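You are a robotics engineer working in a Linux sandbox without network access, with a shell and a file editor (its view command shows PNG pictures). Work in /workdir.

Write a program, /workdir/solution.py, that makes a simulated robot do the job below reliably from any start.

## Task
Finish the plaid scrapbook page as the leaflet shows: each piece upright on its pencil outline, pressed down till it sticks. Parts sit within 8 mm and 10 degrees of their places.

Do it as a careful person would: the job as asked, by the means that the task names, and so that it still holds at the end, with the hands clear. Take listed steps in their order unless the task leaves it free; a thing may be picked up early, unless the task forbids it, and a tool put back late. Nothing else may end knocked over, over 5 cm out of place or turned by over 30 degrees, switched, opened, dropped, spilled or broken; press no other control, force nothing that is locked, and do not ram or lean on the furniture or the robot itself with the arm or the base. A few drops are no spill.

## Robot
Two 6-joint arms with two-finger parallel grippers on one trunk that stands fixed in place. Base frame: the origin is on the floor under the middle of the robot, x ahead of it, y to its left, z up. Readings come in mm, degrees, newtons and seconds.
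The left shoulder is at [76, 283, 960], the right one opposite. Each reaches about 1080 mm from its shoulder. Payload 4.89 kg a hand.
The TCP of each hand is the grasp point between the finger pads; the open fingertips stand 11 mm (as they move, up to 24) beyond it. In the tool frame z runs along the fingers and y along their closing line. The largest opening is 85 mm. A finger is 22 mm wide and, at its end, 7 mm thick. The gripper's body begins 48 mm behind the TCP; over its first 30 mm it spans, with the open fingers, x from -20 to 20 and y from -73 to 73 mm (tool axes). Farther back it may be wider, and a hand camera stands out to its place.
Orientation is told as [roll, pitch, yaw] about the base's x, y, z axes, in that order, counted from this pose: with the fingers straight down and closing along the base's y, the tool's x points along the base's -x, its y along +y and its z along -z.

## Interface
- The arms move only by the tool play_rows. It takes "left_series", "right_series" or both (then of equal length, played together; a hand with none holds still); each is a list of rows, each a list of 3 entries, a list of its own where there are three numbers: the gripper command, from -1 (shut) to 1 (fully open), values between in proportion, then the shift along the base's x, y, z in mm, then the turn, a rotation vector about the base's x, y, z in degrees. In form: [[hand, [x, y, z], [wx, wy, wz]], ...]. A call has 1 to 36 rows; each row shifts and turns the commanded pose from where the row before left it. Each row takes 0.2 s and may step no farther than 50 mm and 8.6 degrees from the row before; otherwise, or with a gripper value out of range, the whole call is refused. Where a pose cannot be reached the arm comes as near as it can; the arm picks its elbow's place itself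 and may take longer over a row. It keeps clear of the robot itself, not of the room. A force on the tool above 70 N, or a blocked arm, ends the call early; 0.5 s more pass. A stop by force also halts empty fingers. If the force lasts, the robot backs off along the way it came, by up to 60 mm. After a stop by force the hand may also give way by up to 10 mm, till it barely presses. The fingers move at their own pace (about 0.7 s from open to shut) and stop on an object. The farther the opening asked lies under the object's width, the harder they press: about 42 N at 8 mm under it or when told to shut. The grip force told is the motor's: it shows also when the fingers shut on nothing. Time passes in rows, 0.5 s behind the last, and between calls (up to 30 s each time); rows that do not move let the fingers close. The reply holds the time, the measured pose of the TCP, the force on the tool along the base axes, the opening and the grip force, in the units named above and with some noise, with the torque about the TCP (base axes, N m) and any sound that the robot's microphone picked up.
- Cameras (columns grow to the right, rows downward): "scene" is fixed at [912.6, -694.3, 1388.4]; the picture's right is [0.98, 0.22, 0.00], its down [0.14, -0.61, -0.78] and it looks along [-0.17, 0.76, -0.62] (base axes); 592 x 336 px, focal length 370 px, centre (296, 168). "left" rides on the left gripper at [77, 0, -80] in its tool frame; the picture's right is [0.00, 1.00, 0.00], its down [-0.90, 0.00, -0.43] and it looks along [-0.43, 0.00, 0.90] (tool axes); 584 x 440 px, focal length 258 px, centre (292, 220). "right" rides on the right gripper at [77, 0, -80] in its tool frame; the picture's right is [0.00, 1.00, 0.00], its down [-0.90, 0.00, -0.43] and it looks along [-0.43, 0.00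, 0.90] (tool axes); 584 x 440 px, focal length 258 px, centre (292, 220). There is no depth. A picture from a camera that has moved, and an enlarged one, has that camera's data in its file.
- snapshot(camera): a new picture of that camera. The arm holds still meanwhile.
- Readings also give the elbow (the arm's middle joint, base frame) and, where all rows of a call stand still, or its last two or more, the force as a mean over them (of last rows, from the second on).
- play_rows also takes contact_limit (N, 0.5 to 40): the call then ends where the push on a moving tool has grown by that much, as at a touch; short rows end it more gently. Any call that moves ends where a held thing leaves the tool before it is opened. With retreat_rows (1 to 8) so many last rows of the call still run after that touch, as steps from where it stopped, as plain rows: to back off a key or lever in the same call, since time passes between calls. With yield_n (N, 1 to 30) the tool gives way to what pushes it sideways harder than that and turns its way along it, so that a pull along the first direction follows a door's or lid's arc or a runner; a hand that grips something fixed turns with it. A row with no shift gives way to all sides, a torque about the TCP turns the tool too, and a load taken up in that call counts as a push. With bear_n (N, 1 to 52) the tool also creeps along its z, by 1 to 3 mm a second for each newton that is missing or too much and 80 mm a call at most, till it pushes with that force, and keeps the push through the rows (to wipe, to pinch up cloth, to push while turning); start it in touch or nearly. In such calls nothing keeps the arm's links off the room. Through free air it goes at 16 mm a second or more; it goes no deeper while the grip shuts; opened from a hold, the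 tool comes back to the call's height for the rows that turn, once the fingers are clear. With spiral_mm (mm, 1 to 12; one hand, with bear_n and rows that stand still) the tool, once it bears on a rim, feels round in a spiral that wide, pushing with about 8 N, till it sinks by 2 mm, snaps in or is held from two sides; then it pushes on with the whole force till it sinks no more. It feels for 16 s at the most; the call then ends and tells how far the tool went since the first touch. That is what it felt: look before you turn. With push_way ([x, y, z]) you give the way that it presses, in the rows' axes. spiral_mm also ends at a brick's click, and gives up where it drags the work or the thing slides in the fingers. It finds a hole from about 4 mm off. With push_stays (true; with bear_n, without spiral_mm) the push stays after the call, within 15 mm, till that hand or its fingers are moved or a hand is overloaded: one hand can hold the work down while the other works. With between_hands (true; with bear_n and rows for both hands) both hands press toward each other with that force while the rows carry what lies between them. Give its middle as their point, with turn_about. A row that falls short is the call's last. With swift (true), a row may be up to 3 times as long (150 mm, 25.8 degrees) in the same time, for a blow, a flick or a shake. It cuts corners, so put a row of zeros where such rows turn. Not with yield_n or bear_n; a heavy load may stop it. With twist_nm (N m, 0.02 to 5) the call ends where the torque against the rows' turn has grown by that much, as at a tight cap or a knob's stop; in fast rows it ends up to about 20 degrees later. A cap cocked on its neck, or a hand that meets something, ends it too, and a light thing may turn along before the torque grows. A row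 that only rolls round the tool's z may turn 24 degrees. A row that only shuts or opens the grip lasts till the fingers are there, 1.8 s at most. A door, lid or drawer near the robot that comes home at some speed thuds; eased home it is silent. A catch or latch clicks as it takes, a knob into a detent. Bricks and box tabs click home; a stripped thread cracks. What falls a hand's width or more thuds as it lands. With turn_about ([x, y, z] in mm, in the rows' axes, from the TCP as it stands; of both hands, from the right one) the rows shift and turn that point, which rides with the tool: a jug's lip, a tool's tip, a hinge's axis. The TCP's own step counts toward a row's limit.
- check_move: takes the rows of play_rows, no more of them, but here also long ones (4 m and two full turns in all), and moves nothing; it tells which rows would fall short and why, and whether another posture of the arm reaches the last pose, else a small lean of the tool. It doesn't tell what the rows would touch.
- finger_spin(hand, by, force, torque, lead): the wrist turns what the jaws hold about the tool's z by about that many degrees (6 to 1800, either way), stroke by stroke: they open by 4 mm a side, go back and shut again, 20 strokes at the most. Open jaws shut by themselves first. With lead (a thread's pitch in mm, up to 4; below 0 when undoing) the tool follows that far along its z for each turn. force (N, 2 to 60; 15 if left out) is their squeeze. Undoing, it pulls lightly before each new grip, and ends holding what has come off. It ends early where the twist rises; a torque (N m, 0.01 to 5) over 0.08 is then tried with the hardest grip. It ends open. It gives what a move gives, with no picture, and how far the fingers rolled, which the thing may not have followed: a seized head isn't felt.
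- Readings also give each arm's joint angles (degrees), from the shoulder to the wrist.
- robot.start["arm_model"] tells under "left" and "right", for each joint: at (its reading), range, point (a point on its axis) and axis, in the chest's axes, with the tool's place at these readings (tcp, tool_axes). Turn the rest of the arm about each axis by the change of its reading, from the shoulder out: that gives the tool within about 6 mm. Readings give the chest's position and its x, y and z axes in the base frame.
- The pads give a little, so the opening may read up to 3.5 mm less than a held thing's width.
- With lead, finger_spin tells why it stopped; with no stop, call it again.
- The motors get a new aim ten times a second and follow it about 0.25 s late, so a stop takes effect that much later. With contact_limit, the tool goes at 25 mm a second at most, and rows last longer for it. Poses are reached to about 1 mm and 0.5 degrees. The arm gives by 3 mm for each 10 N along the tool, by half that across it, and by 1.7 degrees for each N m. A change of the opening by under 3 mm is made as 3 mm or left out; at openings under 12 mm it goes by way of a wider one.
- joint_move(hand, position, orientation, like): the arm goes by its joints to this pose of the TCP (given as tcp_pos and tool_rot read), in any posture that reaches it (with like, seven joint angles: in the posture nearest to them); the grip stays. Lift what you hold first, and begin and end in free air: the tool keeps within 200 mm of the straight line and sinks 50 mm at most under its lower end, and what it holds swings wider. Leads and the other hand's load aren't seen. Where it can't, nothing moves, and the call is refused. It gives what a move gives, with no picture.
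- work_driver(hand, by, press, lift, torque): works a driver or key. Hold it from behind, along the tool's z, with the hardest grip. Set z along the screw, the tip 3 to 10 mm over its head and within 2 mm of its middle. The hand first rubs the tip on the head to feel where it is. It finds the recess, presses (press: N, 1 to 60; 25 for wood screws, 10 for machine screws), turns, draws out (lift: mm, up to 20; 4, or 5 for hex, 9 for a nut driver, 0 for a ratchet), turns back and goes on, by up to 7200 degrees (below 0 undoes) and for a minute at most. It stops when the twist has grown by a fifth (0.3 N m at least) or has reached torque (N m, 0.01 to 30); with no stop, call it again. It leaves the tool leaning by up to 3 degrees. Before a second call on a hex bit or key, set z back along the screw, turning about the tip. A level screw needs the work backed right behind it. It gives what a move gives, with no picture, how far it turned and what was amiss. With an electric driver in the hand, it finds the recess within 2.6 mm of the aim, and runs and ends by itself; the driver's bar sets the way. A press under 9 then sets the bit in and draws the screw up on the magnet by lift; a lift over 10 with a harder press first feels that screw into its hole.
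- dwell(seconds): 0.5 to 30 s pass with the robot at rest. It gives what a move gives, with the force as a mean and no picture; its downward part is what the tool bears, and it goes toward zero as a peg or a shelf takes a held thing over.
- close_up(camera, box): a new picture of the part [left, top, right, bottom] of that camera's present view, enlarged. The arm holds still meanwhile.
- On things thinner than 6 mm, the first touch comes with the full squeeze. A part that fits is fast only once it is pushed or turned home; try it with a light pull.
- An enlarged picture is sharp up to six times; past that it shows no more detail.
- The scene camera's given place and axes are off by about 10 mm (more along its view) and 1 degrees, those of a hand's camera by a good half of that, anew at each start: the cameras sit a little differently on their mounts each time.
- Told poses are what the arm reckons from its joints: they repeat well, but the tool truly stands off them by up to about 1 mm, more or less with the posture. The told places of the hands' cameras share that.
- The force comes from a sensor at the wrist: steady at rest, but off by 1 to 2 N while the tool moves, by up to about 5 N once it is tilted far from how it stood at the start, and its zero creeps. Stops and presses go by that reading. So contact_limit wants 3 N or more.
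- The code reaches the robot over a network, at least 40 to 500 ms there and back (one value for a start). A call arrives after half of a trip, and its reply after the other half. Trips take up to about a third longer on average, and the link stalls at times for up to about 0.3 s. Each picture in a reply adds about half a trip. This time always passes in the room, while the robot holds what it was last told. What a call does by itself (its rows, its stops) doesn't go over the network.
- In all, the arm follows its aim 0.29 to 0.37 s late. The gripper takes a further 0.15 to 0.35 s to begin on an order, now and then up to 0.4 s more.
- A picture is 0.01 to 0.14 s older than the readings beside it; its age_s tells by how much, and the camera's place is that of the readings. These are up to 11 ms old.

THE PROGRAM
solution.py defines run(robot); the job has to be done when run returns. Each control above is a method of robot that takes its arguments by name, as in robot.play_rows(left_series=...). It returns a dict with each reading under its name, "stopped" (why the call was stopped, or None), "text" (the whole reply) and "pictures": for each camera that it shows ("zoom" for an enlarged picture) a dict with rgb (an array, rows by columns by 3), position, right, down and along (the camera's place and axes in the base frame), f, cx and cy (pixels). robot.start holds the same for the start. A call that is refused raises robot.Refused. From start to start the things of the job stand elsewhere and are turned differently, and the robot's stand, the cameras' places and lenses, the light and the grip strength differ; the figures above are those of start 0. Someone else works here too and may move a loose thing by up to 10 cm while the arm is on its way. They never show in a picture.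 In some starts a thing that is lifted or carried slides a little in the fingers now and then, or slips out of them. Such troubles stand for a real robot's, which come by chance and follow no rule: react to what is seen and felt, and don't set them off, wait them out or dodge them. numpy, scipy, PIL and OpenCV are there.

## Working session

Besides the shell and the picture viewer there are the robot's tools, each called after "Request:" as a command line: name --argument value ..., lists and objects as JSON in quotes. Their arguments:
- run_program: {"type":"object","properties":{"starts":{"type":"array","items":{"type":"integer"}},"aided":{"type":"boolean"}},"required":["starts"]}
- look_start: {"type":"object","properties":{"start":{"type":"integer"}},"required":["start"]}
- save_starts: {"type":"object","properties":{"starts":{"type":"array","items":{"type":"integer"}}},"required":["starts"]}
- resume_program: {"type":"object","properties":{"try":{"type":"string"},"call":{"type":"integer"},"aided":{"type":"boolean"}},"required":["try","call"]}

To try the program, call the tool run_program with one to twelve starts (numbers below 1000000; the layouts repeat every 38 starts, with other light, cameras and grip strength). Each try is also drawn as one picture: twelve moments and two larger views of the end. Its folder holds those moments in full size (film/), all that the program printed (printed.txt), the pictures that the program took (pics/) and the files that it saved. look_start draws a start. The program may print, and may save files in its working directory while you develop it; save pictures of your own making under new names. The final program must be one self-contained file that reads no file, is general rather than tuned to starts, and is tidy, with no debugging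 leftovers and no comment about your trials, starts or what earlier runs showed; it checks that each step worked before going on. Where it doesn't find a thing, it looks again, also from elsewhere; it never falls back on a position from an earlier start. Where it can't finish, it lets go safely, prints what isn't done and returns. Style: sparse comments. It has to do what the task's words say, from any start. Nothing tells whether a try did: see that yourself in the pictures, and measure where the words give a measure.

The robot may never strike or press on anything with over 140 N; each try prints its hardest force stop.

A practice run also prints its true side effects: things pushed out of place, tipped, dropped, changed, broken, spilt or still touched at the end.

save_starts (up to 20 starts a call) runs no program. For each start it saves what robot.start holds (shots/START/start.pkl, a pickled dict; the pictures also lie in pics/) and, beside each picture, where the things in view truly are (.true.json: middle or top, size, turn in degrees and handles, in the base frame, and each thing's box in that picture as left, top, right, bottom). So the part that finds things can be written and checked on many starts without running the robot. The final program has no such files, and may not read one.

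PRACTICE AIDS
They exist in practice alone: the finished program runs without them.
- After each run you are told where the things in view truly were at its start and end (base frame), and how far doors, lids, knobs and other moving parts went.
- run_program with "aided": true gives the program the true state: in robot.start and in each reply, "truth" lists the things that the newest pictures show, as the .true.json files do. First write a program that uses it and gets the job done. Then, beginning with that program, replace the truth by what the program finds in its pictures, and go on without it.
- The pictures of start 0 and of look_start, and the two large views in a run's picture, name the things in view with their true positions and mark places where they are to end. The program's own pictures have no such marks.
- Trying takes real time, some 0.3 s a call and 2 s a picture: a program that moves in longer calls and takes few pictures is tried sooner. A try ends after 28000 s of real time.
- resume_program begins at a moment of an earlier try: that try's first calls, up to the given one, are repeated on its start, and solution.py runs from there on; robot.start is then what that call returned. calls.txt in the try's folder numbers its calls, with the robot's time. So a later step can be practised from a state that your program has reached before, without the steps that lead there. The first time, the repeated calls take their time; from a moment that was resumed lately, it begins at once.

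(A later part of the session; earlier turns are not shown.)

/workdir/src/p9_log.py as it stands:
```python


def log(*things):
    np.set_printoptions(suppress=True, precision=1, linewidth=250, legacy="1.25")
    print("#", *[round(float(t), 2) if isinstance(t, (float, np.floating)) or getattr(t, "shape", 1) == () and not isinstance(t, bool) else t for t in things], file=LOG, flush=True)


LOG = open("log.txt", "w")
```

```bash
cd /workdir && ls && cat dev/build.sh && cat src/p0_head.py src/p1_art.py
```

```text
__pycache__
dev
pics
runs
shots
solution.py
src
start0
#!/bin/bash
cd /workdir
if [ "$1" = final ]; then cat src/p0_head.py src/p1_art.py src/p2_see.py src/p3_do.py | grep -v '^ *log(' > solution.py
else cat src/p0_head.py src/p1_art.py src/p2_see.py src/p3_do.py src/p9_log.py > solution.py; fi
python3 -m py_compile solution.py && wc -l solution.py
"""Finish the plaid scrapbook page: lay each piece on its pencil outline and press it down.

Lengths are in mm and angles in degrees. A flat pose is [x, y, angle] in the base frame.
Heights count from the top of the page, as the hand in use has felt it.
"""
from collections import Counter, namedtuple
from functools import lru_cache
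from itertools import product

import cv2
import numpy as np
from scipy.ndimage import gaussian_filter1d
from scipy.optimize import least_squares, minimize
from scipy.spatial.transform import Rotation

HALF_PAGE = 152.5
THICKNESS = 5
ON_BLOCK = 10.5  # top of a piece that lies on its block
GRIP_DEPTH = 6.5
CARRY = 22
PRESS_FORCE = 25
FAIR_MATCH, GOOD_MATCH = .5, .65

# The leaflet's steps: each piece's outline as (x, y, angle) from the middle of the page.
STEPS = [
    [("tree snapshot", -113, 88, 5), ("wreath snapshot", -43, 80, -4)],
    [("bell", 120, 4, 0), ("striped ornament", 72, -55, 0), ("bauble", 22, 7.5, 0)],
    [("bow", 22, 59, 0), ("bow", 72, -4, 0), ("bow", 120, 51, 0)],
    [("banner", -77, 8, 0)],
    [("letter Y", -20, -38, 0), ("letter L", -57, -38, 0), ("letter U", -94, -38, 0), ("letter J", -131, -38, 0)],
    [("disc", 12, -115, 0), ("disc", 118, -115, 0), ("tag", -88, -106, 3)],
]

# Where a piece can be pinched, best first: (x, y, direction of closing, width).
GRIPS = {
    "tree snapshot": [(0, 8, 0, 57), (0, -12, 0, 57)],
    "wreath snapshot": [(0, 10, 0, 57), (0, -12, 0, 57)],
    "bauble": [(0, 3, 0, 42), (0, 0, 90, 66)],
    "striped ornament": [(0, 1, 0, 42), (0, 12, 0, 42), (0, 0, 90, 66)],
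    "bell": [(0, -19, 0, 42), (0, 0, 90, 58)],
    "bow": [(0, 3, 0, 38), (0, 0, 90, 21)],
    "banner": [(x, 0, 90, 26) for x in (0, -25, 25, -45, 45)],
    "disc": [(0, 0, a, 34) for a in (0, 90, 45, 135)],
    "tag": [(x, 0, 90, 44) for x in (0, -18, 25)],
    **{"letter " + c: [(0, 0, 90, 38), (0, 0, 0, 29)] for c in "JULY"},
}


def spin(deg):
    c, s = np.cos(np.radians(deg)), np.sin(np.radians(deg))
    return np.array([[c, -s], [s, c]])


def poly(*numbers):
    return np.reshape(numbers, (-1, 2)).astype(float)


def mirrored(*numbers):
    half = poly(*numbers)
    return np.vstack([half, half[::-1] * [-1, 1]])


def box(x0, y0, x1, y1):
    return poly(x0, y0, x1, y0, x1, y1, x0, y1)


def circle(x, y, r):
    return np.array([spin(a)[:, 0] * r + [x, y] for a in range(0, 360, 10)])


def stroke(x0, y0, x1, y1, width):
    side = np.array([y0 - y1, x1 - x0]) * width / 2 / np.hypot(x1 - x0, y1 - y0)
    return poly(x0, y0, x1, y1, x1, y1, x0, y0) + np.outer([1, 1, -1, -1], side)


def snowflake(y, size):
    spoke = stroke(0, 0, 0, 1, .23), stroke(0, .42, .29, .7, .21), stroke(0, .42, -.29, .7, .21)
    return [p @ spin(a) * size + [0, y] for a in range(0, 360, 60) for p in spoke]


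def script(base, width, *stems):
    return [stroke(x, base, x + .2 * h, base + h, width) for x, h in poly(*stems)]


RED, GREEN, WHITE, LIME = (186, 50, 52), (50, 115, 60), (228, 223, 208), (138, 188, 70)
BLUE, KRAFT, CREAM, DARK = (70, 103, 142), (218, 172, 100), (228, 215, 180), (45, 40, 36)
FIR, FLOOR, GOLD, RUST, GREY = (48, 66, 34), (58, 38, 27), (135, 98, 46), (135, 68, 42), (118, 110, 98)
TILE = mirrored(10.5, 19, 13.3, 17.8, 14.5, 15, 14.5, -15, 13.3, -17.8, 10.5, -19)
FRAME, MOUNT, PHOTO = box(-28.5, -41, 28.5, 41), box(-25.5, -38, 25.5, 38), box(-23.3, -35.6, 23.3, 35.6)

# Each piece from above in mm, as layers of (colour, polygons); the first polygon is its outline.
ART = {
    "tree snapshot": [
        (RED, FRAME), (WHITE, MOUNT), (GOLD, PHOTO), (FLOOR, box(-23.3, -35.6, 23.3, -17.6)),
        (FIR, poly(0, 31, 15, -18, -14, -18), box(6, -29, 17, -16)),
        (BLUE, box(-1.5, -31, 6.5, -21)), (RED, box(-3, -21, 4.5, -11))],
    "wreath snapshot": [
        (GREEN, FRAME), (WHITE, MOUNT), (RUST, PHOTO), (GOLD, box(-23.3, -17.6, 23.3, 0)),
        (FLOOR, box(-23.3, -35.6, 23.3, -17.6)), (FIR, circle(0, 8.5, 9)), (RUST, circle(0, 8.5, 4.2)),
        (GREEN, box(2.5, -27, 11, -17), box(-16, -24, -9, -15)), (BLUE, box(-7, -19, 2.5, -9)),
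        (RED, box(-11, -29.5, -4, -21))],
    "bauble": [
        (GREEN, mirrored(5.7, 33, 6.1, 23.3, 12, 19, 17, 13.8, 20, 8.3, 21, 3, 20, -2.6, 16.6, -8,
                         11, -13, 6, -17, 3, -22.5, .3, -33)),
        (DARK, box(-6, 23.3, 6, 33)), ((115, 165, 72), circle(0, 2.9, 11.8)), (WHITE, *snowflake(2.9, 9.9))],
    "striped ornament": [
        (RED, mirrored(7.8, 33, 8.3, 23.3, 15, 21.8, 19, 19, 21, 14, 20.8, 10, 18.5, 5.5, 15, 3.5, 14, 1,
                       15.5, -2, 19, -4.5, 20.6, -8.5, 20.4, -13, 17.5, -18, 12, -21.5, 0, -33)),
        (DARK, box(-8.3, 23.3, 8.3, 33)), (WHITE, box(-21, 5.2, 21, 19.3), box(-21, -18, 21, -4.4)),
        (GREEN, *[box(-15, y, 15, y + .8) for y in (9.6, -13.8)],
         *[circle(x, y, 1.3) for x in (-10.7, -2, 6.6) for y in (13.2, -10.2)])],
    "bell": [
        (LIME, mirrored(1.5, 29, 3, 27, 3.4, 23, 8.5, 18, 11.5, 11, 13, 0, 14.5, -8, 17.5, -14, 20.5, -18.5,
                        21, -21.5, 19, -23, 5.2, -23.4, 4.6, -27, 2, -29)),
        (RUST, box(-4, 23, 4, 29)), (FIR, box(-6, -29, 6, -23.4)),
        (WHITE, box(-11, -11, 11, -10.2), *[circle(x, -7.6, 1.3) for x in (-8, -1.7, 4.6, 11)])],
    "bow": [
        (RED, mirrored(3.5, 6, 9, 9, 14.5, 11, 17.5, 10.3, 18.9, 5, 18.5, 1.5, 15.7, -3, 12, -3, 11.6, -5,
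                       12.8, -6.2, 12.6, -8.6, 9.8, -11, 6.8, -10, 3, -4, 1, -3.3)),
        ((135, 42, 42), box(-3.4, -3.3, 3.4, 6)), (WHITE, stroke(4.5, 2, 13.5, 5.7, 1), stroke(-4.5, 2, -13.5, 5.7, 1))],
    "banner": [
        (CREAM, mirrored(62, 13, 54.2, 0, 62, -13)),
        ((160, 42, 45), stroke(-41.5, 0, -38, 6.3, 2.6), box(-43, -5, -40, 1), box(-38, 4, -34, 6.5),
         box(-42, -6.6, 26, -5.2), box(31, -6.6, 43, -5.2), box(0, 1, 10, 2.3), box(14, 1, 20, 2.3),
         box(-10.6, -5, -8.2, 2.6), box(24.2, -5, 26.6, 2.6), box(-21, -.3, -18.3, 2.3), box(37, 1, 43, 2.3),
         circle(-15.4, 4.5, 1.5), circle(33.7, 4.5, 1.5), circle(-13, -4, 1.3), circle(22, -4, 1.3),
         *script(-6.6, 2.6, -33.8, 12.3, -29, 9, -24.6, 9, -17.6, 9, -6.2, 11.6, -1.4, 9, 3.3, 9, 8.1, 9,
                 12.4, 8, 17.7, 9, 31.5, 9, 36.2, 9, 40.7, 9))],
    "letter J": [
        (RED, TILE), (WHITE, box(-4, 8.6, 5, 13.5), poly(-1.8, 9, 3.4, 9, 3.4, -7.6, -.4, -13.4, -4.8, -13.2, -1.8, -7.6))],
    "letter U": [
        (GREEN, TILE), (WHITE, mirrored(0, -7.8, 2.8, -6.8, 3.9, -4, 3.9, 8.6, 1.6, 8.6, 1.6, 13.5, 11.2, 13.5,
                                        11.2, 8.6, 9, 8.6, 9, -5, 7.2, -10, 4, -12.7, 0, -13.5))],
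    "letter L": [
        (RED, TILE), (WHITE, box(-10.6, 8.6, 1.2, 13.5), box(-7.4, -9, -2, 9), box(-10.6, -13.5, 11, -8.6),
                      box(5.2, -9, 11, -3.6))],
    "letter Y": [
        (GREEN, TILE), (WHITE, mirrored(0, 2.7, 3, 8.6, 1.4, 8.6, 1.4, 13.5, 11, 13.5, 11, 8.6, 9, 8.6, 2.4, -2.3,
                                        2.4, -8.7, 5.1, -8.7, 5.1, -13.5))],
    "disc": [(BLUE, circle(0, 0, 17)), (WHITE, *snowflake(0, 14.3))],
    "tag": [
        (KRAFT, poly(-42, 12, -32, 22, 42, 22, 42, -22, -32, -22, -42, -12)), (RED, circle(-34.2, 0, 3.6)),
        (FLOOR, *[box(-25, y - .15, 36, y + .15) for y in (-2, -8.7, -15.4)], box(11.5, 6.7, 22, 8),
         stroke(-10.3, 4.5, -7.8, 16, 2), stroke(6, 4, 7.9, 13, 2), stroke(13, 8, 17.5, 14.5, 2),
         box(13, 15, 24.5, 16.2), box(22, 8, 24.4, 12.5), box(-14, 4.3, -11, 7.5),
         *script(6.7, 2, -6.6, 6.4, -3.4, 6.4, 0, 9, 3.4, 6.4))],
}
```

```bash
cd /workdir && cat src/p2_see.py
```

```text
Piece = namedtuple("Piece", "score kind pose top")
Plan = namedtuple("Plan", "cost hand grip flip tilt opening piece")


class Trouble(Exception):
    """A step did not work."""


def wrap(deg, period=360):
    return (deg + period / 2) % period - period / 2


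def placed(pose, points):
    return points @ spin(pose[2]).T + pose[:2]


def compose(pose, inner):
    return np.r_[placed(pose, np.asarray(inner[:2])), pose[2] + inner[2]]


def relative(pose, other):
    return np.r_[(other[:2] - pose[:2]) @ spin(pose[2]), wrap(other[2] - pose[2])]


def grid(half_x, half_y, res):
    x, y = (np.arange(-(h // res), h // res + 1) * res for h in (half_x, half_y))
    return np.stack(np.meshgrid(x, y), -1)


def outline(kind):
    return ART[kind][0][1]


def symmetry(kind):
    return 60 if kind == "disc" else 360


def footprint(piece):
    return placed(piece.pose, outline(piece.kind))


def rim(polygon):
    return np.vstack([np.linspace(a, b, int(np.linalg.norm(b - a)) + 1, endpoint=False)
                      for a, b in zip(polygon, np.roll(polygon, -1, 0))])


def clearance(points, polygon):
    return -max(cv2.pointPolygonTest(np.float32(polygon), (float(x), float(y)), True) for x, y in points)


def blurred(image, sigma):
    return cv2.GaussianBlur(image, (0, 0), sigma)


def colours(rgb):
    """Two hues and a brightness on a log scale, so that light and colour cast only add to them."""
    mix = np.float32([[1, -1, 0], [.4, .4, -.8], [.25, .3, .15]])
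    return np.log(np.float32(rgb) + 15) @ mix.T


def tip_length(gap):
    """How far the fingertips stand beyond the TCP at an opening."""
    return np.sqrt(57.5 ** 2 - (gap / 2 - 5.5) ** 2) - 33


class View:
    """A hand camera's picture, with the camera's place corrected by the error of its mount."""

    def __init__(self, picture, tcp, tool, gap, mount, floor):
        self.picture = picture
        self.centre = np.array([picture["cx"], picture["cy"]]) - .5
        self.aim(mount, floor)
        self.layers = {"colour": colours(picture["rgb"])}
        self.free = np.float32(self.past_fingers(tcp - [0, 0, floor], tool, gap))

    def aim(self, mount, floor):
        axes = np.array([self.picture[k] for k in ("right", "down", "along")]).T
        self.position = self.picture["position"] + axes @ mount[:3] - [0, 0, floor]
        self.axes = axes @ Rotation.from_rotvec(mount[3:], degrees=True).as_matrix()

    def rays(self, pixels):
        flat = (pixels - self.centre) / self.picture["f"]
        return np.concatenate([flat, np.ones_like(flat[..., :1])], -1) @ self.axes.T

    def past_fingers(self, tcp, tool, gap):
        rows, columns = self.picture["rgb"].shape[:2]
        dx, dy, dz = np.moveaxis(self.rays(np.indices((columns, rows)).T) @ tool, -1, 0)
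        x, y, z = (self.position - tcp) @ tool
        inward, tip = np.maximum(-dx, 1e-6), tip_length(gap)
        enters = z + dz * (x - 13) / inward
        leaves = np.minimum((x + 12) / inward, (tip - z) / dz)
        return (enters > tip + 2) | (abs(y + leaves * dy) < gap / 2) & (enters > -25)

    def pixels(self, xy, z):
        seen = (xy - self.position[:2]) @ self.axes[:2] + (z - self.position[2]) * self.axes[2]
        return self.centre + self.picture["f"] * seen[..., :2] / np.maximum(seen[..., 2:], 1)

    def ground(self, pixels):
        rays = self.rays(pixels)
        return self.position[:2] - rays[..., :2] * self.position[2] / rays[..., 2:]

    def hide(self, polygon, z):
        shape = np.int32(self.pixels(polygon, z))
        cv2.fillPoly(self.free, [shape], 0)
        cv2.polylines(self.free, [shape], True, 0, int(self.scale(8)) + 1)

    def scale(self, mm):
        return mm * self.picture["f"] / self.position[2]

    def layer(self, name):
        """The colours, or as "detail" what is left of them without the soft shadows."""
        if name not in self.layers:
            colour, free, size = self.layers["colour"], self.free[..., None], self.scale(7)
            light = blurred(colour * free, size) / (blurred(self.free, size)[..., None] + 1e-3)
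            self.layers[name] = blurred((colour - light) * free, self.scale(.6))
        return self.layers[name]

    def sample(self, xy, z=0, layer="colour", smooth=0):
        where = np.float32(self.pixels(xy, z))
        image = blurred(self.layer(layer), self.scale(smooth)) if smooth else self.layer(layer)
        values = cv2.remap(image, where, None, cv2.INTER_LINEAR)
        return values, cv2.remap(self.free, where, None, cv2.INTER_LINEAR) > .99


class Pattern:
    """How a flat thing looks: values and their weights on a grid in its own frame."""

    def __init__(self, values, weights, res, layer="colour"):
        self.values, self.weights, self.res, self.layer = values, weights, res, layer
        self.middle = (np.array(values.shape[1::-1]) - 1) / 2
        self.points = grid(*(self.middle + .5) * res, res)
        x, y = self.points.reshape(-1, 2).T
        self.terms = np.array([[channel, channel, np.ones_like(x), x, y] for channel in values.reshape(-1, 3).T])

    def turned(self, angle, res):
        corners = self.points[[0, -1], 0] @ spin(angle).T
        where = np.float32(grid(*abs(corners).max(0), res) @ spin(angle) / self.res + self.middle)
        soft = blurred(self.values, .4 * res / self.res)
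        return (cv2.remap(soft, where, None, cv2.INTER_LINEAR, borderMode=cv2.BORDER_REPLICATE),
                cv2.remap(self.weights, where, None, cv2.INTER_NEAREST))

    def candidates(self, view, around, reach, angles, z, res, count):
        """The best distinct poses, from a coarse search within reach of a place."""
        points = grid(*np.add(reach, np.hypot(*self.middle) * self.res + res), res)
        image, seen = view.sample(placed(around, points), z, self.layer, .35 * res)
        if not seen.any():
            return []
        image[~seen] = np.median(image[seen], 0)
        image += np.random.default_rng(0).normal(0, .02, image.shape)
        peaks = []
        for angle in angles:
            values, weights = self.turned(angle, res)
            scores = np.nan_to_num(cv2.matchTemplate(image, values, cv2.TM_CCOEFF_NORMED, mask=weights))
            inner = points[len(values) // 2:, values.shape[1] // 2:]
            for row, column in np.argwhere((scores == cv2.dilate(scores, np.ones((7, 7)))) & (scores > .2)):
                peaks.append((scores[row, column], *inner[row, column], angle))
        found = []
        for _, *pose in sorted(peaks, reverse=True):
            if len(found) < count and all((abs(relative(np.array(pose), f)) > (10, 10, 35)).any() for f in found):
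                found.append(np.array(pose))
        return [compose(around, pose) for pose in found]

    def score(self, view, pose, z):
        """Correlation with a view, leaving out any even slope of the light."""
        values, seen = view.sample(placed(pose, self.points), z, self.layer)
        weights = (self.weights * seen[..., None]).reshape(-1, 3)
        if weights[:, 0].sum() < min(.7 * self.weights[..., 0].sum(), 4000 / self.res ** 2):
            return 0
        values, products = values.reshape(-1, 3), 0
        for channel in range(3):
            self.terms[channel, 0] = values[:, channel]
            sums = (self.terms[channel] * weights[:, channel]) @ self.terms[channel].T
            products += sums[:2, :2] - sums[:2, 2:] @ np.linalg.solve(sums[2:, 2:] + 1e-6 * np.eye(3), sums[2:, :2])
        return products[0, 1] / np.sqrt(products[0, 0] * products[1, 1] + 1e-9)

    def fit(self, views, pose, z, free_height=False):
        """Score, pose and height of the best match near a pose."""
        def misfit(q):
            return -np.mean([self.score(view, q, q[3] if free_height else z) for view in views])

        start = np.r_[pose, z][:3 + free_height]
        simplex = np.vstack([start, start + np.diag([1.5, 1.5, 2, 3][:len(start)])])
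        best = minimize(misfit, start, method="Nelder-Mead",
                        options={"initial_simplex": simplex, "xatol": .1, "fatol": 1e-3, "maxfev": 300})
        return -best.fun, best.x[:3], best.x[3] if free_height else z


@lru_cache(maxsize=None)
def drawing(kind, on_mat, res):
    """A piece's pattern. The brightness around it is only known on the mat."""
    points = grid(*outline(kind).max(0) + 3 + res, res)
    fine = 5
    canvas = np.full((len(points) * fine, points.shape[1] * fine, 3), GREY, np.uint8)
    for colour, *polygons in ART[kind]:
        for polygon in polygons:
            corners = ((polygon - points[0, 0]) / res * fine + fine // 2) * 16
            cv2.fillPoly(canvas, [np.int32(corners)], colour, shift=4)
    inside = np.array([[-clearance([p], outline(kind)) for p in row] for row in points])
    canvas[cv2.resize(inside, canvas.shape[1::-1]) < 0] = GREY
    image = cv2.resize(blurred(canvas, .3 * fine), points.shape[1::-1], interpolation=cv2.INTER_AREA)
    weights = np.stack([inside > -3, inside > -3, inside > (-3 if on_mat else res)], -1)
    return Pattern(colours(image), np.float32(weights), res)


def spot_page(view, heights=range(-120, 121, 15)):
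    """A bright square with a dark border, at any turn and table height: its pose and height."""
    below = np.r_[view.position[:2], 0]
    points, square = grid(600, 600, 4), grid(232, 232, 4)
    templates = []
    for angle in range(-87, 1, 3):
        bright = np.float32(abs(square @ spin(angle)).max(-1) < HALF_PAGE)
        templates.append((angle, blurred(bright, .6) - blurred(bright, 2)))
    best = (-np.inf,)
    for z in heights:
        image, seen = view.sample(placed(below, points), z, "detail", 1.5)
        for angle, template in templates:
            scores = cv2.matchTemplate(np.clip(image[..., 2], -.1, .1) * seen, template, cv2.TM_CCORR)
            _, score, _, (column, row) = cv2.minMaxLoc(scores)
            best = max(best, (score, *points[row + len(square) // 2, column + len(square) // 2], angle, z))
    return compose(below, best[1:4]), best[4]


def page_edges(view, page, reach):
    """Pixels on the page's edges, with the outward direction of each in the page's frame."""
    across, along = np.arange(-reach - 4, reach + 4, .25), np.linspace(-14, 14, 15)
    pixels, normals = [], []
    for side, middle in product(range(0, 360, 90), np.linspace(-132, 132, 9)):
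        edge = compose(page, [0, 0, side])
        values, seen = view.sample(placed(edge, np.stack(np.meshgrid(across + HALF_PAGE, along + middle), -1)))
        profile = np.median(values[..., 2], 0)
        fall = -gaussian_filter1d(profile, 3, order=1)
        i = 16 + np.argmax(fall[16:-16])
        if seen.all() and profile[i - 12] - profile[i + 12] > .12 and fall[i] > max(fall[i - 1], fall[i + 1]):
            shift = (fall[i - 1] - fall[i + 1]) / (fall[i - 1] - 2 * fall[i] + fall[i + 1]) / 8
            pixels.append(view.pixels(placed(edge, np.array([HALF_PAGE + across[i] + shift, middle])), 0))
            normals.append(spin(side)[:, 0])
    return np.reshape(pixels, (-1, 2)), np.reshape(normals, (-1, 2))


def fit_page(views, page, floor, mount, spreads, reaches):
    """Adjust page pose, page height and camera mount to the page's edges in the views.

    The spreads tell how far the height, the mount's shift and its turn may be off.
    """
    start = np.r_[page, floor, mount, 0]
    prior = np.r_[0, 0, 0, .3 / np.repeat(spreads, (1, 3, 3)), .3]

    def misses(q):
        out = []
        for view, (pixels, normals) in zip(views, edges):
            view.aim(q[4:10], q[3])
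            inside = (view.ground(pixels) - q[:2]) @ spin(q[2])
            out.append((inside * normals).sum(1) - HALF_PAGE - q[10] / view.scale(1))
        return np.concatenate(out)

    q = start
    for reach in reaches:
        for view in views:
            view.aim(q[4:10], q[3])
        edges = [page_edges(view, q[:3], reach) for view in views]
        q = least_squares(lambda q: np.r_[misses(q), (q - start) * prior], q, loss="cauchy", f_scale=.6).x
    good = np.vstack([normals for _, normals in edges])[abs(misses(q)) < 1.2]
    if len(good) < 10 * len(views) or abs(good).sum(0).min() < 3:
        raise Trouble("the page's edges are not where they seemed to be")
    return q[:3], q[3], q[4:10]


def page_pattern(views, page, res):
    points = grid(HALF_PAGE + 6, HALF_PAGE + 6, res)
    total, weight = 0, 1e-6
    for view in views:
        values, seen = view.sample(placed(page, points), 0, "detail", .3 * res)
        total, weight = total + values * seen[..., None], weight + seen[..., None]
    return Pattern(np.float32(total / weight), np.float32(np.repeat(weight > .5, 3, -1)), res, "detail")


def upright_page(views, page):
    """The page's pose, turned so that the leaflet's layout falls on the pencil lines."""
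    pencil = np.vstack([placed(np.array(place), rim(outline(kind) * .94)) for step in STEPS for kind, *place in step])
    darkness = []
    for turn in range(0, 360, 90):
        samples = [view.sample(placed(compose(page, [0, 0, turn]), pencil)[None], 0, "detail") for view in views]
        darkness.append(-np.concatenate([values[seen][:, 2] for values, seen in samples]).mean())
    second, best = np.sort(darkness)[-2:]
    if best < max(2 * second, .01):
        raise Trouble("the pencil outlines don't show")
    return compose(page, [0, 0, 90 * np.argmax(darkness)])


def matches(kind, view, around, reach, turn, z, on_mat, res, count, free_height=False):
    """Places in a view that look like a piece, within a reach and a turn of a pose."""
    pattern, period = drawing(kind, on_mat, 1), symmetry(kind)
    step = min(15, 500 / outline(kind).max())
    turn = min(turn, period / 2)
    angles = np.linspace(-turn, turn, 2 * int(np.ceil(turn / step)) + 1)
    found = []
    for pose in pattern.candidates(view, around, reach, angles, z, res, count):
        score, pose, top = pattern.fit([view], pose, z, free_height)
        pose[2] = around[2] + wrap(pose[2] - around[2], period)
        found.append(Piece(score, kind, pose, top))
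    return found


def best_match(found):
    piece = max(found, key=lambda p: p.score, default=None)
    if piece is None or piece.score < FAIR_MATCH:
        raise Trouble("it isn't where it should be")
    return piece


def sort_out(found, wanted, taken):
    """Give each wanted piece the best of the matches that no other piece explains."""
    chosen = []
    for piece in sorted(found, key=lambda p: -p.score):
        clash = any(np.hypot(*(piece.pose - other.pose)[:2]) < 8
                    or piece.score < .7 and clearance([piece.pose[:2]], footprint(other)) < 3
                    for other in taken + chosen)
        if piece.score >= FAIR_MATCH and not clash and sum(p.kind == piece.kind for p in chosen) < wanted[piece.kind]:
            chosen.append(piece)
    return chosen
```

```bash
cd /workdir && cat src/p3_do.py src/p9_log.py
```

```text
def attitude(roll, tilt, yaw):
    return Rotation.from_euler("xyz", [roll, tilt, yaw], degrees=True).as_matrix() * [-1, 1, -1]


def tip_drop(gap, tilt):
    """How far the lowest corner of a fingertip lies below the TCP."""
    return tip_length(gap) * np.cos(np.radians(tilt)) + 9.7 * abs(np.sin(np.radians(tilt)))


def pinch(pose, top, grip, flip, tilt):
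    """The stance [x, y, z, yaw, tilt] that pinches a piece, with the pads square to its edges."""
    x, y, closing, width = grip
    yaw = pose[2] + closing + 90 + flip
    back = spin(yaw)[:, 0] * (tip_length(width) - 10) * np.sin(np.radians(tilt))
    return np.r_[placed(pose, np.array([x, y])) + back, top - GRIP_DEPTH + tip_drop(width, tilt), yaw, tilt]


def drawn_back(stance, by):
    return stance - np.r_[attitude(0, stance[4], stance[3])[:, 2] * by, 0, 0]


def at_height(stance, z):
    return np.r_[stance[:2], z, stance[3:]]


def finger_room(pose, grip, others):
    """The free space beside the closed fingers."""
    x, y, closing, width = grip
    faces = np.array(list(product((-width / 2 - 7, width / 2 + 7), (-11, -5, 0, 5, 11))))
    points = placed(compose(pose, [x, y, closing]), faces)
    return min([clearance(points, footprint(other)) for other in others] + [20])


class Hand:
    def __init__(self, robot, name):
        self.robot, self.name, self.side = robot, name, 1 if name == "left" else -1
        self.mount, self.floor, self.opening, self.page_pattern = np.zeros(6), 750, 85, None
        self.shoulder = np.array([60, 420 * self.side, 960])
        self.read(robot.start)

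    def read(self, reply):
        self.tcp, self.angles, self.force, self.gap, self.squeeze = (
            np.array(reply[f"{self.name}_{key}"], float)
            for key in ("tcp_pos", "tool_rot", "wrist_force", "finger_gap", "grip_force"))
        return reply

    @property
    def stance(self):
        return np.r_[self.tcp - [0, 0, self.floor], self.angles[2], self.angles[1]]

    @property
    def tips(self):
        return self.stance[2] - tip_drop(self.gap, self.angles[1])

    @property
    def holds(self):
        return self.opening > 0 and self.gap > self.opening + 1.5 and self.squeeze > 2

    def heading(self, xy):
        x, y = xy - self.shoulder[:2]
        return np.degrees(np.arctan2(y, x) + self.side * 134 / np.hypot(x, y))

    def posture(self, stance):
        """Reach to spare, angle of the last joint, and the place of the forearm's end."""
        tool = attitude(0, stance[4], stance[3])
        wrist = stance[:3] + [0, 0, self.floor] - 242.2 * tool[:, 2]
        across = np.r_[spin(self.heading(wrist[:2]))[:, 1], 0]
        link = np.cross(tool[:, 2], across)
        link /= np.linalg.norm(link)
        end = wrist - 100 * link + 134 * self.side * across
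        roll = np.degrees(np.arctan2(tool[:, 1] @ link, -tool[:, 0] @ link))
        return 817 - np.linalg.norm(end - self.shoulder), roll, end - [0, 0, self.floor]

    def play(self, rows, **options):
        command = float(np.clip(self.opening / 42.5 - 1, -1, 1))
        series = [[command, list(map(float, row[:3])), list(map(float, row[3:]))] for row in rows]
        return self.read(self.robot.play_rows(**{self.name + "_series": series}, **options))["stopped"]

    def travel(self, stances, steps, rest=0, **options):
        """Go through the stances in straight lines; tells why the move was stopped, if it was."""
        goals = [np.r_[s[:2], s[2] + self.floor, 0, s[4], s[3]] for s in stances]
        corners = np.array([np.r_[self.tcp, self.angles]] + goals)
        for corner in corners:
            ahead = self.heading(corner[:2])
            corner[5] = ahead + wrap(corner[5] - ahead)
        path = [corners[0]]
        for goal, step in zip(corners[1:], np.broadcast_to(steps, len(goals))):
            change = goal - path[-1]
            count = max(np.linalg.norm(change[:3]) / step, np.linalg.norm(change[3:]) / 8, 1)
            path.extend(np.linspace(path[-1], goal, int(np.ceil(count)) + 1)[1:])
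        path = np.array(path + path[-1:] * rest)
        turns = Rotation.from_euler("xyz", path[:, 3:], degrees=True)
        rows = np.c_[np.diff(path[:, :3], axis=0), (turns[1:] * turns[:-1].inv()).as_rotvec(degrees=True)]
        for first in range(0, len(rows), 36):
            stopped = self.play(rows[first:first + 36], **options)
            if stopped:
                return stopped

    def move(self, *stances, steps=45, rest=1):
        held = self.holds
        for _ in range(2):
            stopped = self.travel(stances, steps, rest)
            if held and not self.holds:
                raise Trouble("it slipped out of the fingers")
            miss = self.stance - stances[-1]
            if np.linalg.norm(miss[:3]) < 3.5 and abs(wrap(miss[3:])).max() < 2:
                return
            if stopped and "force" in stopped:
                break
            stances, steps = stances[-1:], np.min(steps)
        raise Trouble(f"the {self.name} hand didn't get where it was sent")

    def lower(self, z, step=1.3):
        """Go down to a height; tells whether something was touched first."""
        return bool(self.travel([at_height(self.stance, z)], step, contact_limit=3))

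    def rise(self, z=65):
        if self.stance[2] < z - 5:
            self.travel([at_height(self.stance, z)], 15)

    def set_fingers(self, opening):
        self.opening = opening
        self.play(np.zeros((2, 6)))

    def look(self):
        picture = self.read(self.robot.snapshot(camera=self.name))["pictures"][self.name]
        return View(picture, self.tcp, attitude(*self.angles), self.gap, self.mount, self.floor)

    def look_from(self, camera, yaw, tilt=0):
        """A picture from a place, or from as near to it as the arm gets."""
        ahead = self.heading(camera[:2])
        yaw = ahead + np.clip(wrap(yaw - ahead), -160, 160)
        stance = np.r_[camera - attitude(0, tilt, yaw) @ [77, 0, -80], yaw, tilt]
        for _ in range(100):
            if self.posture(stance)[0] < 15:
                stance[:2] -= 5 * spin(self.heading(stance[:2]))[:, 0]
        self.opening = 85
        self.move(stance, rest=2)
        return self.look()

    def let_go(self):
        """Set down whatever is held, and rise."""
        if self.holds:
            self.lower(tip_drop(self.gap, self.angles[1]) - 10, 2)
            self.set_fingers(self.gap + 5)
        self.rise()

    def park(self):
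        self.rise()
        self.travel([np.array([400, 330 * self.side, 1100 - self.floor, 0, 0])], 45)


class Job:
    def __init__(self, robot):
        self.robot = robot
        self.left, self.right = self.hands = Hand(robot, "left"), Hand(robot, "right")
        self.hand, self.page = self.left, None
        self.slots = [slot for step in STEPS for slot in step]
        self.loose, self.stuck = [], []

    def use(self, hand):
        if hand is not self.hand:
            self.hand.park()
            self.hand = hand
        return hand

    def target(self, slot):
        return compose(self.page, slot[1:])

    def laid(self):
        return [Piece(1, slot[0], self.target(slot), THICKNESS) for slot in self.stuck]

    def over_page(self, x, y, z, turn, tilt=0):
        camera = compose(self.page, [x, y, turn])
        return self.hand.look_from(np.r_[camera[:2], z], camera[2], tilt)

    def set_up(self):
        """Find the page and fit both hands' cameras to it, looking from elsewhere if need be."""
        hand = self.use(self.right)
        for x, y, yaw in (600, -40, 0), (600, -250, 0), (560, 120, 0), (450, -100, 45), (640, -150, -60):
            try:
                self.use(hand)
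                view = hand.look_from(np.array([x, y, 1280 - hand.floor]), yaw)
                page, z = spot_page(view)
                self.page, floor, _ = fit_page([view], page, hand.floor + z, hand.mount, (30, .01, .01), (12, 5))
                for each in self.right, self.left:
                    each.floor = floor
                    self.calibrate(self.use(each))
                return
            except Trouble as trouble:
                print("looking for the page:", trouble)
        raise Trouble("the page wasn't found")

    def calibrate(self, hand):
        self.page[2] = wrap(self.page[2] + 45, 90) - 45
        views = [self.over_page(*place) for place in (
            (0, 0, 300, 0, 20), (0, 70, 250, -90), (-100, -100, 150, -90), (-100, -110, 150, 90),
            (90, -60, 240, 90), (-90, 40, 240, 90), (20, 0, 340, 180))]
        page, hand.floor, mount = fit_page(views, self.page, hand.floor, np.zeros(6), (30, 8, 1), (20, 6, 2.5))
        self.page = upright_page(views, page)
        hand.floor += self.feel_page(hand)
        self.page, _, hand.mount = fit_page(views, self.page, hand.floor, mount, (.01, 8, 1), (2.5,))
        hand.page_pattern = page_pattern(views, self.page, 1.5)

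    def feel_page(self, hand):
        hand.opening = 0
        for x, y in (0, 0), (0, -70), (-60, 30):
            above = np.r_[placed(self.page, np.array([x, y])), 70, hand.stance[3], 0]
            hand.move(above, at_height(above, tip_length(0) + 9), steps=(45, 15))
            touched = hand.lower(tip_length(0) - 6)
            height = hand.tips
            hand.rise()
            if touched and abs(height) < 3.5:
                return height
        raise Trouble("the page wasn't felt where it was seen")

    def overview(self):
        """A picture of the whole page; its pose is found afresh."""
        for x, y, z in (0, -20, 320), (0, -90, 430):
            view = self.over_page(x, y, z, 90, 15)
            page, _ = spot_page(view, [0])
            page[2] = self.page[2] + wrap(page[2] - self.page[2], 90)
            try:
                self.page = fit_page([view], page, self.hand.floor, self.hand.mount, (.01, .01, .01), (10, 3))[0]
                return view
            except Trouble as trouble:
                print("looking at the page:", trouble)
        raise Trouble("the page wasn't found")

    def track_page(self, view, piece):
        """The page lies loose, so follow its plaid in each close picture."""
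        for other in self.laid() + [piece]:
            view.hide(footprint(other), other.top)
        score, page, _ = self.hand.page_pattern.fit([view], self.page, 0)
        log("page", score, relative(self.page, page))
        if score < .4:
            raise Trouble("the page has moved")
        self.page = page

    def survey(self):
        """Find the pieces that aren't on the page yet."""
        wanted = Counter(slot[0] for slot in self.slots if slot not in self.stuck)
        found = []
        for x, y, z in (280, -60, 380), (60, -60, 300), (330, 30, 330), (300, -160, 450):
            hands = sorted(self.hands, key=lambda hand: hand is not self.hand)
            views = [self.over_page(-self.use(hand).side * x, y, z, 90) for hand in hands]
            for on_mat in True, False:
                for (hand, view), kind in product(zip(hands, views), wanted):
                    around = compose(self.page, [-hand.side * x, 0, 0])
                    found += matches(kind, view, around, (280, 240), 180, 8, on_mat, 2.5, 3 + 2 * wanted[kind])
                self.loose = sort_out(found, wanted, self.laid())
                log("survey", [(p.kind, round(p.score, 2), relative(self.page, p.pose).round()) for p in self.loose])
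                if sum(piece.score > GOOD_MATCH for piece in self.loose) == sum(wanted.values()):
                    return

    def spare_reach(self, hand, stance):
        """Reach to spare, or less than none if the wrist can't turn so or comes near the leaflet."""
        spare, roll, forearm = hand.posture(stance)
        camera = stance[:3] + attitude(0, stance[4], stance[3]) @ [77, 0, -80]
        behind = max(relative(self.page, point)[1] + size - .55 * point[2]
                     for point, size in ((forearm, 65), (camera, 35)))
        return spare if abs(roll) < 170 and behind < 215 else -1

    def plan(self, slot, tried):
        """The easiest way to bring a fitting piece to its outline; the hand tilts to reach far."""
        kind, target, plans = slot[0], self.target(slot), []
        for piece, (rank, grip) in product((p for p in self.loose if p.kind == kind), enumerate(GRIPS[kind])):
            others = [other for other in self.loose if other is not piece] + self.laid()
            room_here, room_there = (finger_room(pose, grip, others) for pose in (piece.pose, target))
            opening = grip[3] + 2 * np.clip(room_here - 2, 2, 8)
            awkward = 6 * rank + 30 * (max(0, 4 - room_here) + max(0, 2.5 - room_there))
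            for hand, flip, tilt in product(self.hands, (0, 180), (0, 15, 25, 35, 45)):
                pick = pinch(piece.pose, piece.top, grip, flip, tilt)
                lay = pinch(target, THICKNESS, grip, flip, tilt)
                stances = pick, drawn_back(pick, 38), at_height(lay, 70), np.r_[target[:2], 65, lay[3], 0]
                spare = min(self.spare_reach(hand, stance) for stance in stances)
                if spare > 5:
                    cost = (awkward + tilt + max(0, 25 - spare) + abs(hand.posture(pick)[1]) / 30
                            + 6 * (hand is not self.hand) + 8 * tried.count(grip) + 15 * tried.count((grip, flip)))
                    plans.append(Plan(cost, hand, grip, flip, tilt, opening, piece))
        return min(plans, key=lambda plan: plan.cost, default=None)

    def note(self, old, new):
        self.loose = [new if piece is old else piece for piece in self.loose]
        return new

    def approach(self, slot, tried):
        """Hover over a piece until a close look agrees with the plan for it."""
        for _ in range(4):
            plan = self.plan(slot, tried)
            if plan is None:
                raise Trouble("it wasn't found within reach")
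            hand, piece = self.use(plan.hand), plan.piece
            hand.opening = plan.opening
            hand.move(drawn_back(pinch(piece.pose, max(piece.top, ON_BLOCK), plan.grip, plan.flip, plan.tilt), 38), rest=2)
            view = hand.look()
            seen = best_match([match for on_mat in (True, False) for match in matches(
                piece.kind, view, piece.pose, (25, 25), 180, piece.top, on_mat, 1.5, 3, True)])
            log(piece.kind, hand.name, plan.grip, plan.flip, plan.tilt, "seen", seen.score, relative(self.page, seen.pose), seen.top)
            if abs(seen.top - ON_BLOCK) < 2.7:
                seen = best_match([match for on_mat in (True, False) for match in matches(
                    piece.kind, view, seen.pose, (4, 4), 0, ON_BLOCK, on_mat, 1.5, 1)])
            self.note(piece, seen)
            if (abs(relative(piece.pose, seen.pose)) < 6).all():
                return plan._replace(piece=seen)
        raise Trouble("it won't keep still")

    def pick(self, plan):
        """Pinch a piece; tells how far its top lies below the TCP."""
        hand, piece, width = plan.hand, plan.piece, plan.grip[3]
        stance = pinch(piece.pose, piece.top, plan.grip, plan.flip, plan.tilt)
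        hand.move(at_height(stance, stance[2] + GRIP_DEPTH + 6), steps=10)
        lies_flat = piece.top < ON_BLOCK - 2
        if hand.lower(stance[2] - 8 * lies_flat, 2):
            if hand.tips > piece.top - 3:
                raise Trouble("a finger met something")
            # The fingertips reach farther down as they close.
            hand.move(at_height(hand.stance, hand.tips + tip_drop(width, plan.tilt) + .3))
        hand.set_fingers(width - 5)
        log("grip", hand.gap, hand.squeeze, "depth", piece.top - hand.tips, hand.force)
        if not hand.holds or abs(hand.gap - width) > 3.5:
            hand.set_fingers(plan.opening)
            raise Trouble("the fingers missed it")
        return hand.stance[2] - piece.top

    def lay(self, slot, plan, below):
        """Carry the piece low, see how it sits in the fingers, and set it on its outline."""
        hand, drop = plan.hand, tip_drop(plan.grip[3], plan.tilt)
        over = at_height(pinch(self.target(slot), 0, plan.grip, plan.flip, plan.tilt), CARRY + drop)
        hand.move(at_height(hand.stance, max(over[2], hand.stance[2] + 12)), over, steps=(5, 30), rest=2)
        view = hand.look()
        held = best_match(matches(slot[0], view, self.target(slot), (15, 15), 30, hand.stance[2] - below, False, 1.5, 2))
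        self.track_page(view, held)
        log("held", held.score, relative(self.target(slot), held.pose))
        x, y, yaw = compose(self.target(slot), relative(held.pose, hand.stance[[0, 1, 3]]))
        over = np.array([x, y, over[2], yaw, plan.tilt])
        hand.move(over, at_height(over, drop + THICKNESS + 3), steps=7)
        touched = hand.lower(drop - 1.5)
        log("down", touched, hand.tips, hand.force)
        hand.set_fingers(hand.gap + 4)
        hand.move(at_height(hand.stance, drop + 35), steps=12, rest=2)
        view = hand.look()
        lying = best_match(matches(slot[0], view, self.target(slot), (15, 15), 30, THICKNESS, False, 1.5, 2, True))
        self.track_page(view, lying)
        log("lying", lying.score, relative(self.target(slot), lying.pose), lying.top)
        return self.note(plan.piece, lying)

    def sits(self, slot, piece, mm, degrees):
        x, y, turn = relative(self.target(slot), piece.pose)
        return np.hypot(x, y) < mm and abs(wrap(turn, symmetry(piece.kind))) < degrees

    def press(self, piece):
        hand = self.hand
        hand.set_fingers(0)
        above = np.r_[piece.pose[:2], hand.stance[2:4], 0]
        hand.move(above, at_height(above, tip_length(0) + THICKNESS + 2), steps=(30, 9))
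        for _ in range(2):
            hand.play(np.zeros((6, 6)), bear_n=PRESS_FORCE)
            pressed = hand.force[2] > .75 * PRESS_FORCE and abs(hand.tips - THICKNESS) < 3
            log("press", hand.force, hand.tips)
            if pressed:
                return hand.rise()
        raise Trouble("it wasn't pressed flat")

    def attach(self, slot):
        tried = []
        for attempt in range(6):
            try:
                plan = self.approach(slot, tried)
                tried += [plan.grip, (plan.grip, plan.flip)]
                piece = self.lay(slot, plan, self.pick(plan))
                if self.sits(slot, piece, *((4, 5) if attempt < 2 else (6.5, 8))):
                    self.press(piece)
                    self.loose = [other for other in self.loose if other is not piece]
                    self.stuck.append(slot)
                    return
                print(slot[0] + ": it lies off its outline")
            except Trouble as trouble:
                print(f"{slot[0]}: {trouble}")
                self.hand.let_go()
                self.overview()
                self.survey()

    def review(self):
        """Look at the page and strike off the pieces that don't sit on their outlines."""
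        doubtful = list(self.stuck)
        view = self.overview()
        for place in (), (-70, 0, 220, 90, 15), (70, 0, 220, 90, 15):
            if doubtful and place:
                view = self.over_page(*place)
            for slot in list(doubtful):
                found = matches(slot[0], view, self.target(slot), (10, 10), 15, THICKNESS, False, 1.5, 2)
                log("review", slot[0], [(round(p.score, 2), relative(self.target(slot), p.pose)) for p in found[:1]])
                if any(piece.score > FAIR_MATCH and self.sits(slot, piece, 7, 9) for piece in found):
                    doubtful.remove(slot)
        self.stuck = [slot for slot in self.stuck if slot not in doubtful]

    def make_page(self):
        self.set_up()
        for _ in range(3):
            self.survey()
            for step in STEPS:
                plans = {slot: self.plan(slot, []) for slot in step if slot not in self.stuck}
                # The hardest to reach goes first, while there is most room for the fingers.
                for slot in sorted(plans, key=lambda slot: -plans[slot].tilt if plans[slot] else 0):
                    self.attach(slot)
            self.review()
            if len(self.stuck) == len(self.slots):
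                return


def run(robot):
    job = Job(robot)
    try:
        job.make_page()
    except (Trouble, robot.Refused) as trouble:
        print("stopping:", trouble)
    try:
        job.hand.let_go()
        job.hand.park()
    except robot.Refused as trouble:
        print("the hand couldn't be drawn back:", trouble)
    missing = [slot[0] for slot in job.slots if slot not in job.stuck]
    print("Not done: " + ", ".join(missing) if missing else "All pieces are pressed down on their outlines.")


def log(*things):
    np.set_printoptions(suppress=True, precision=1, linewidth=250, legacy="1.25")
    print("#", *[round(float(t), 2) if isinstance(t, (float, np.floating)) or getattr(t, "shape", 1) == () and not isinstance(t, bool) else t for t in things], file=LOG, flush=True)


LOG = open("log.txt", "w")
```

```bash
cd /workdir && dev/build.sh
```

```text
903 solution.py
```

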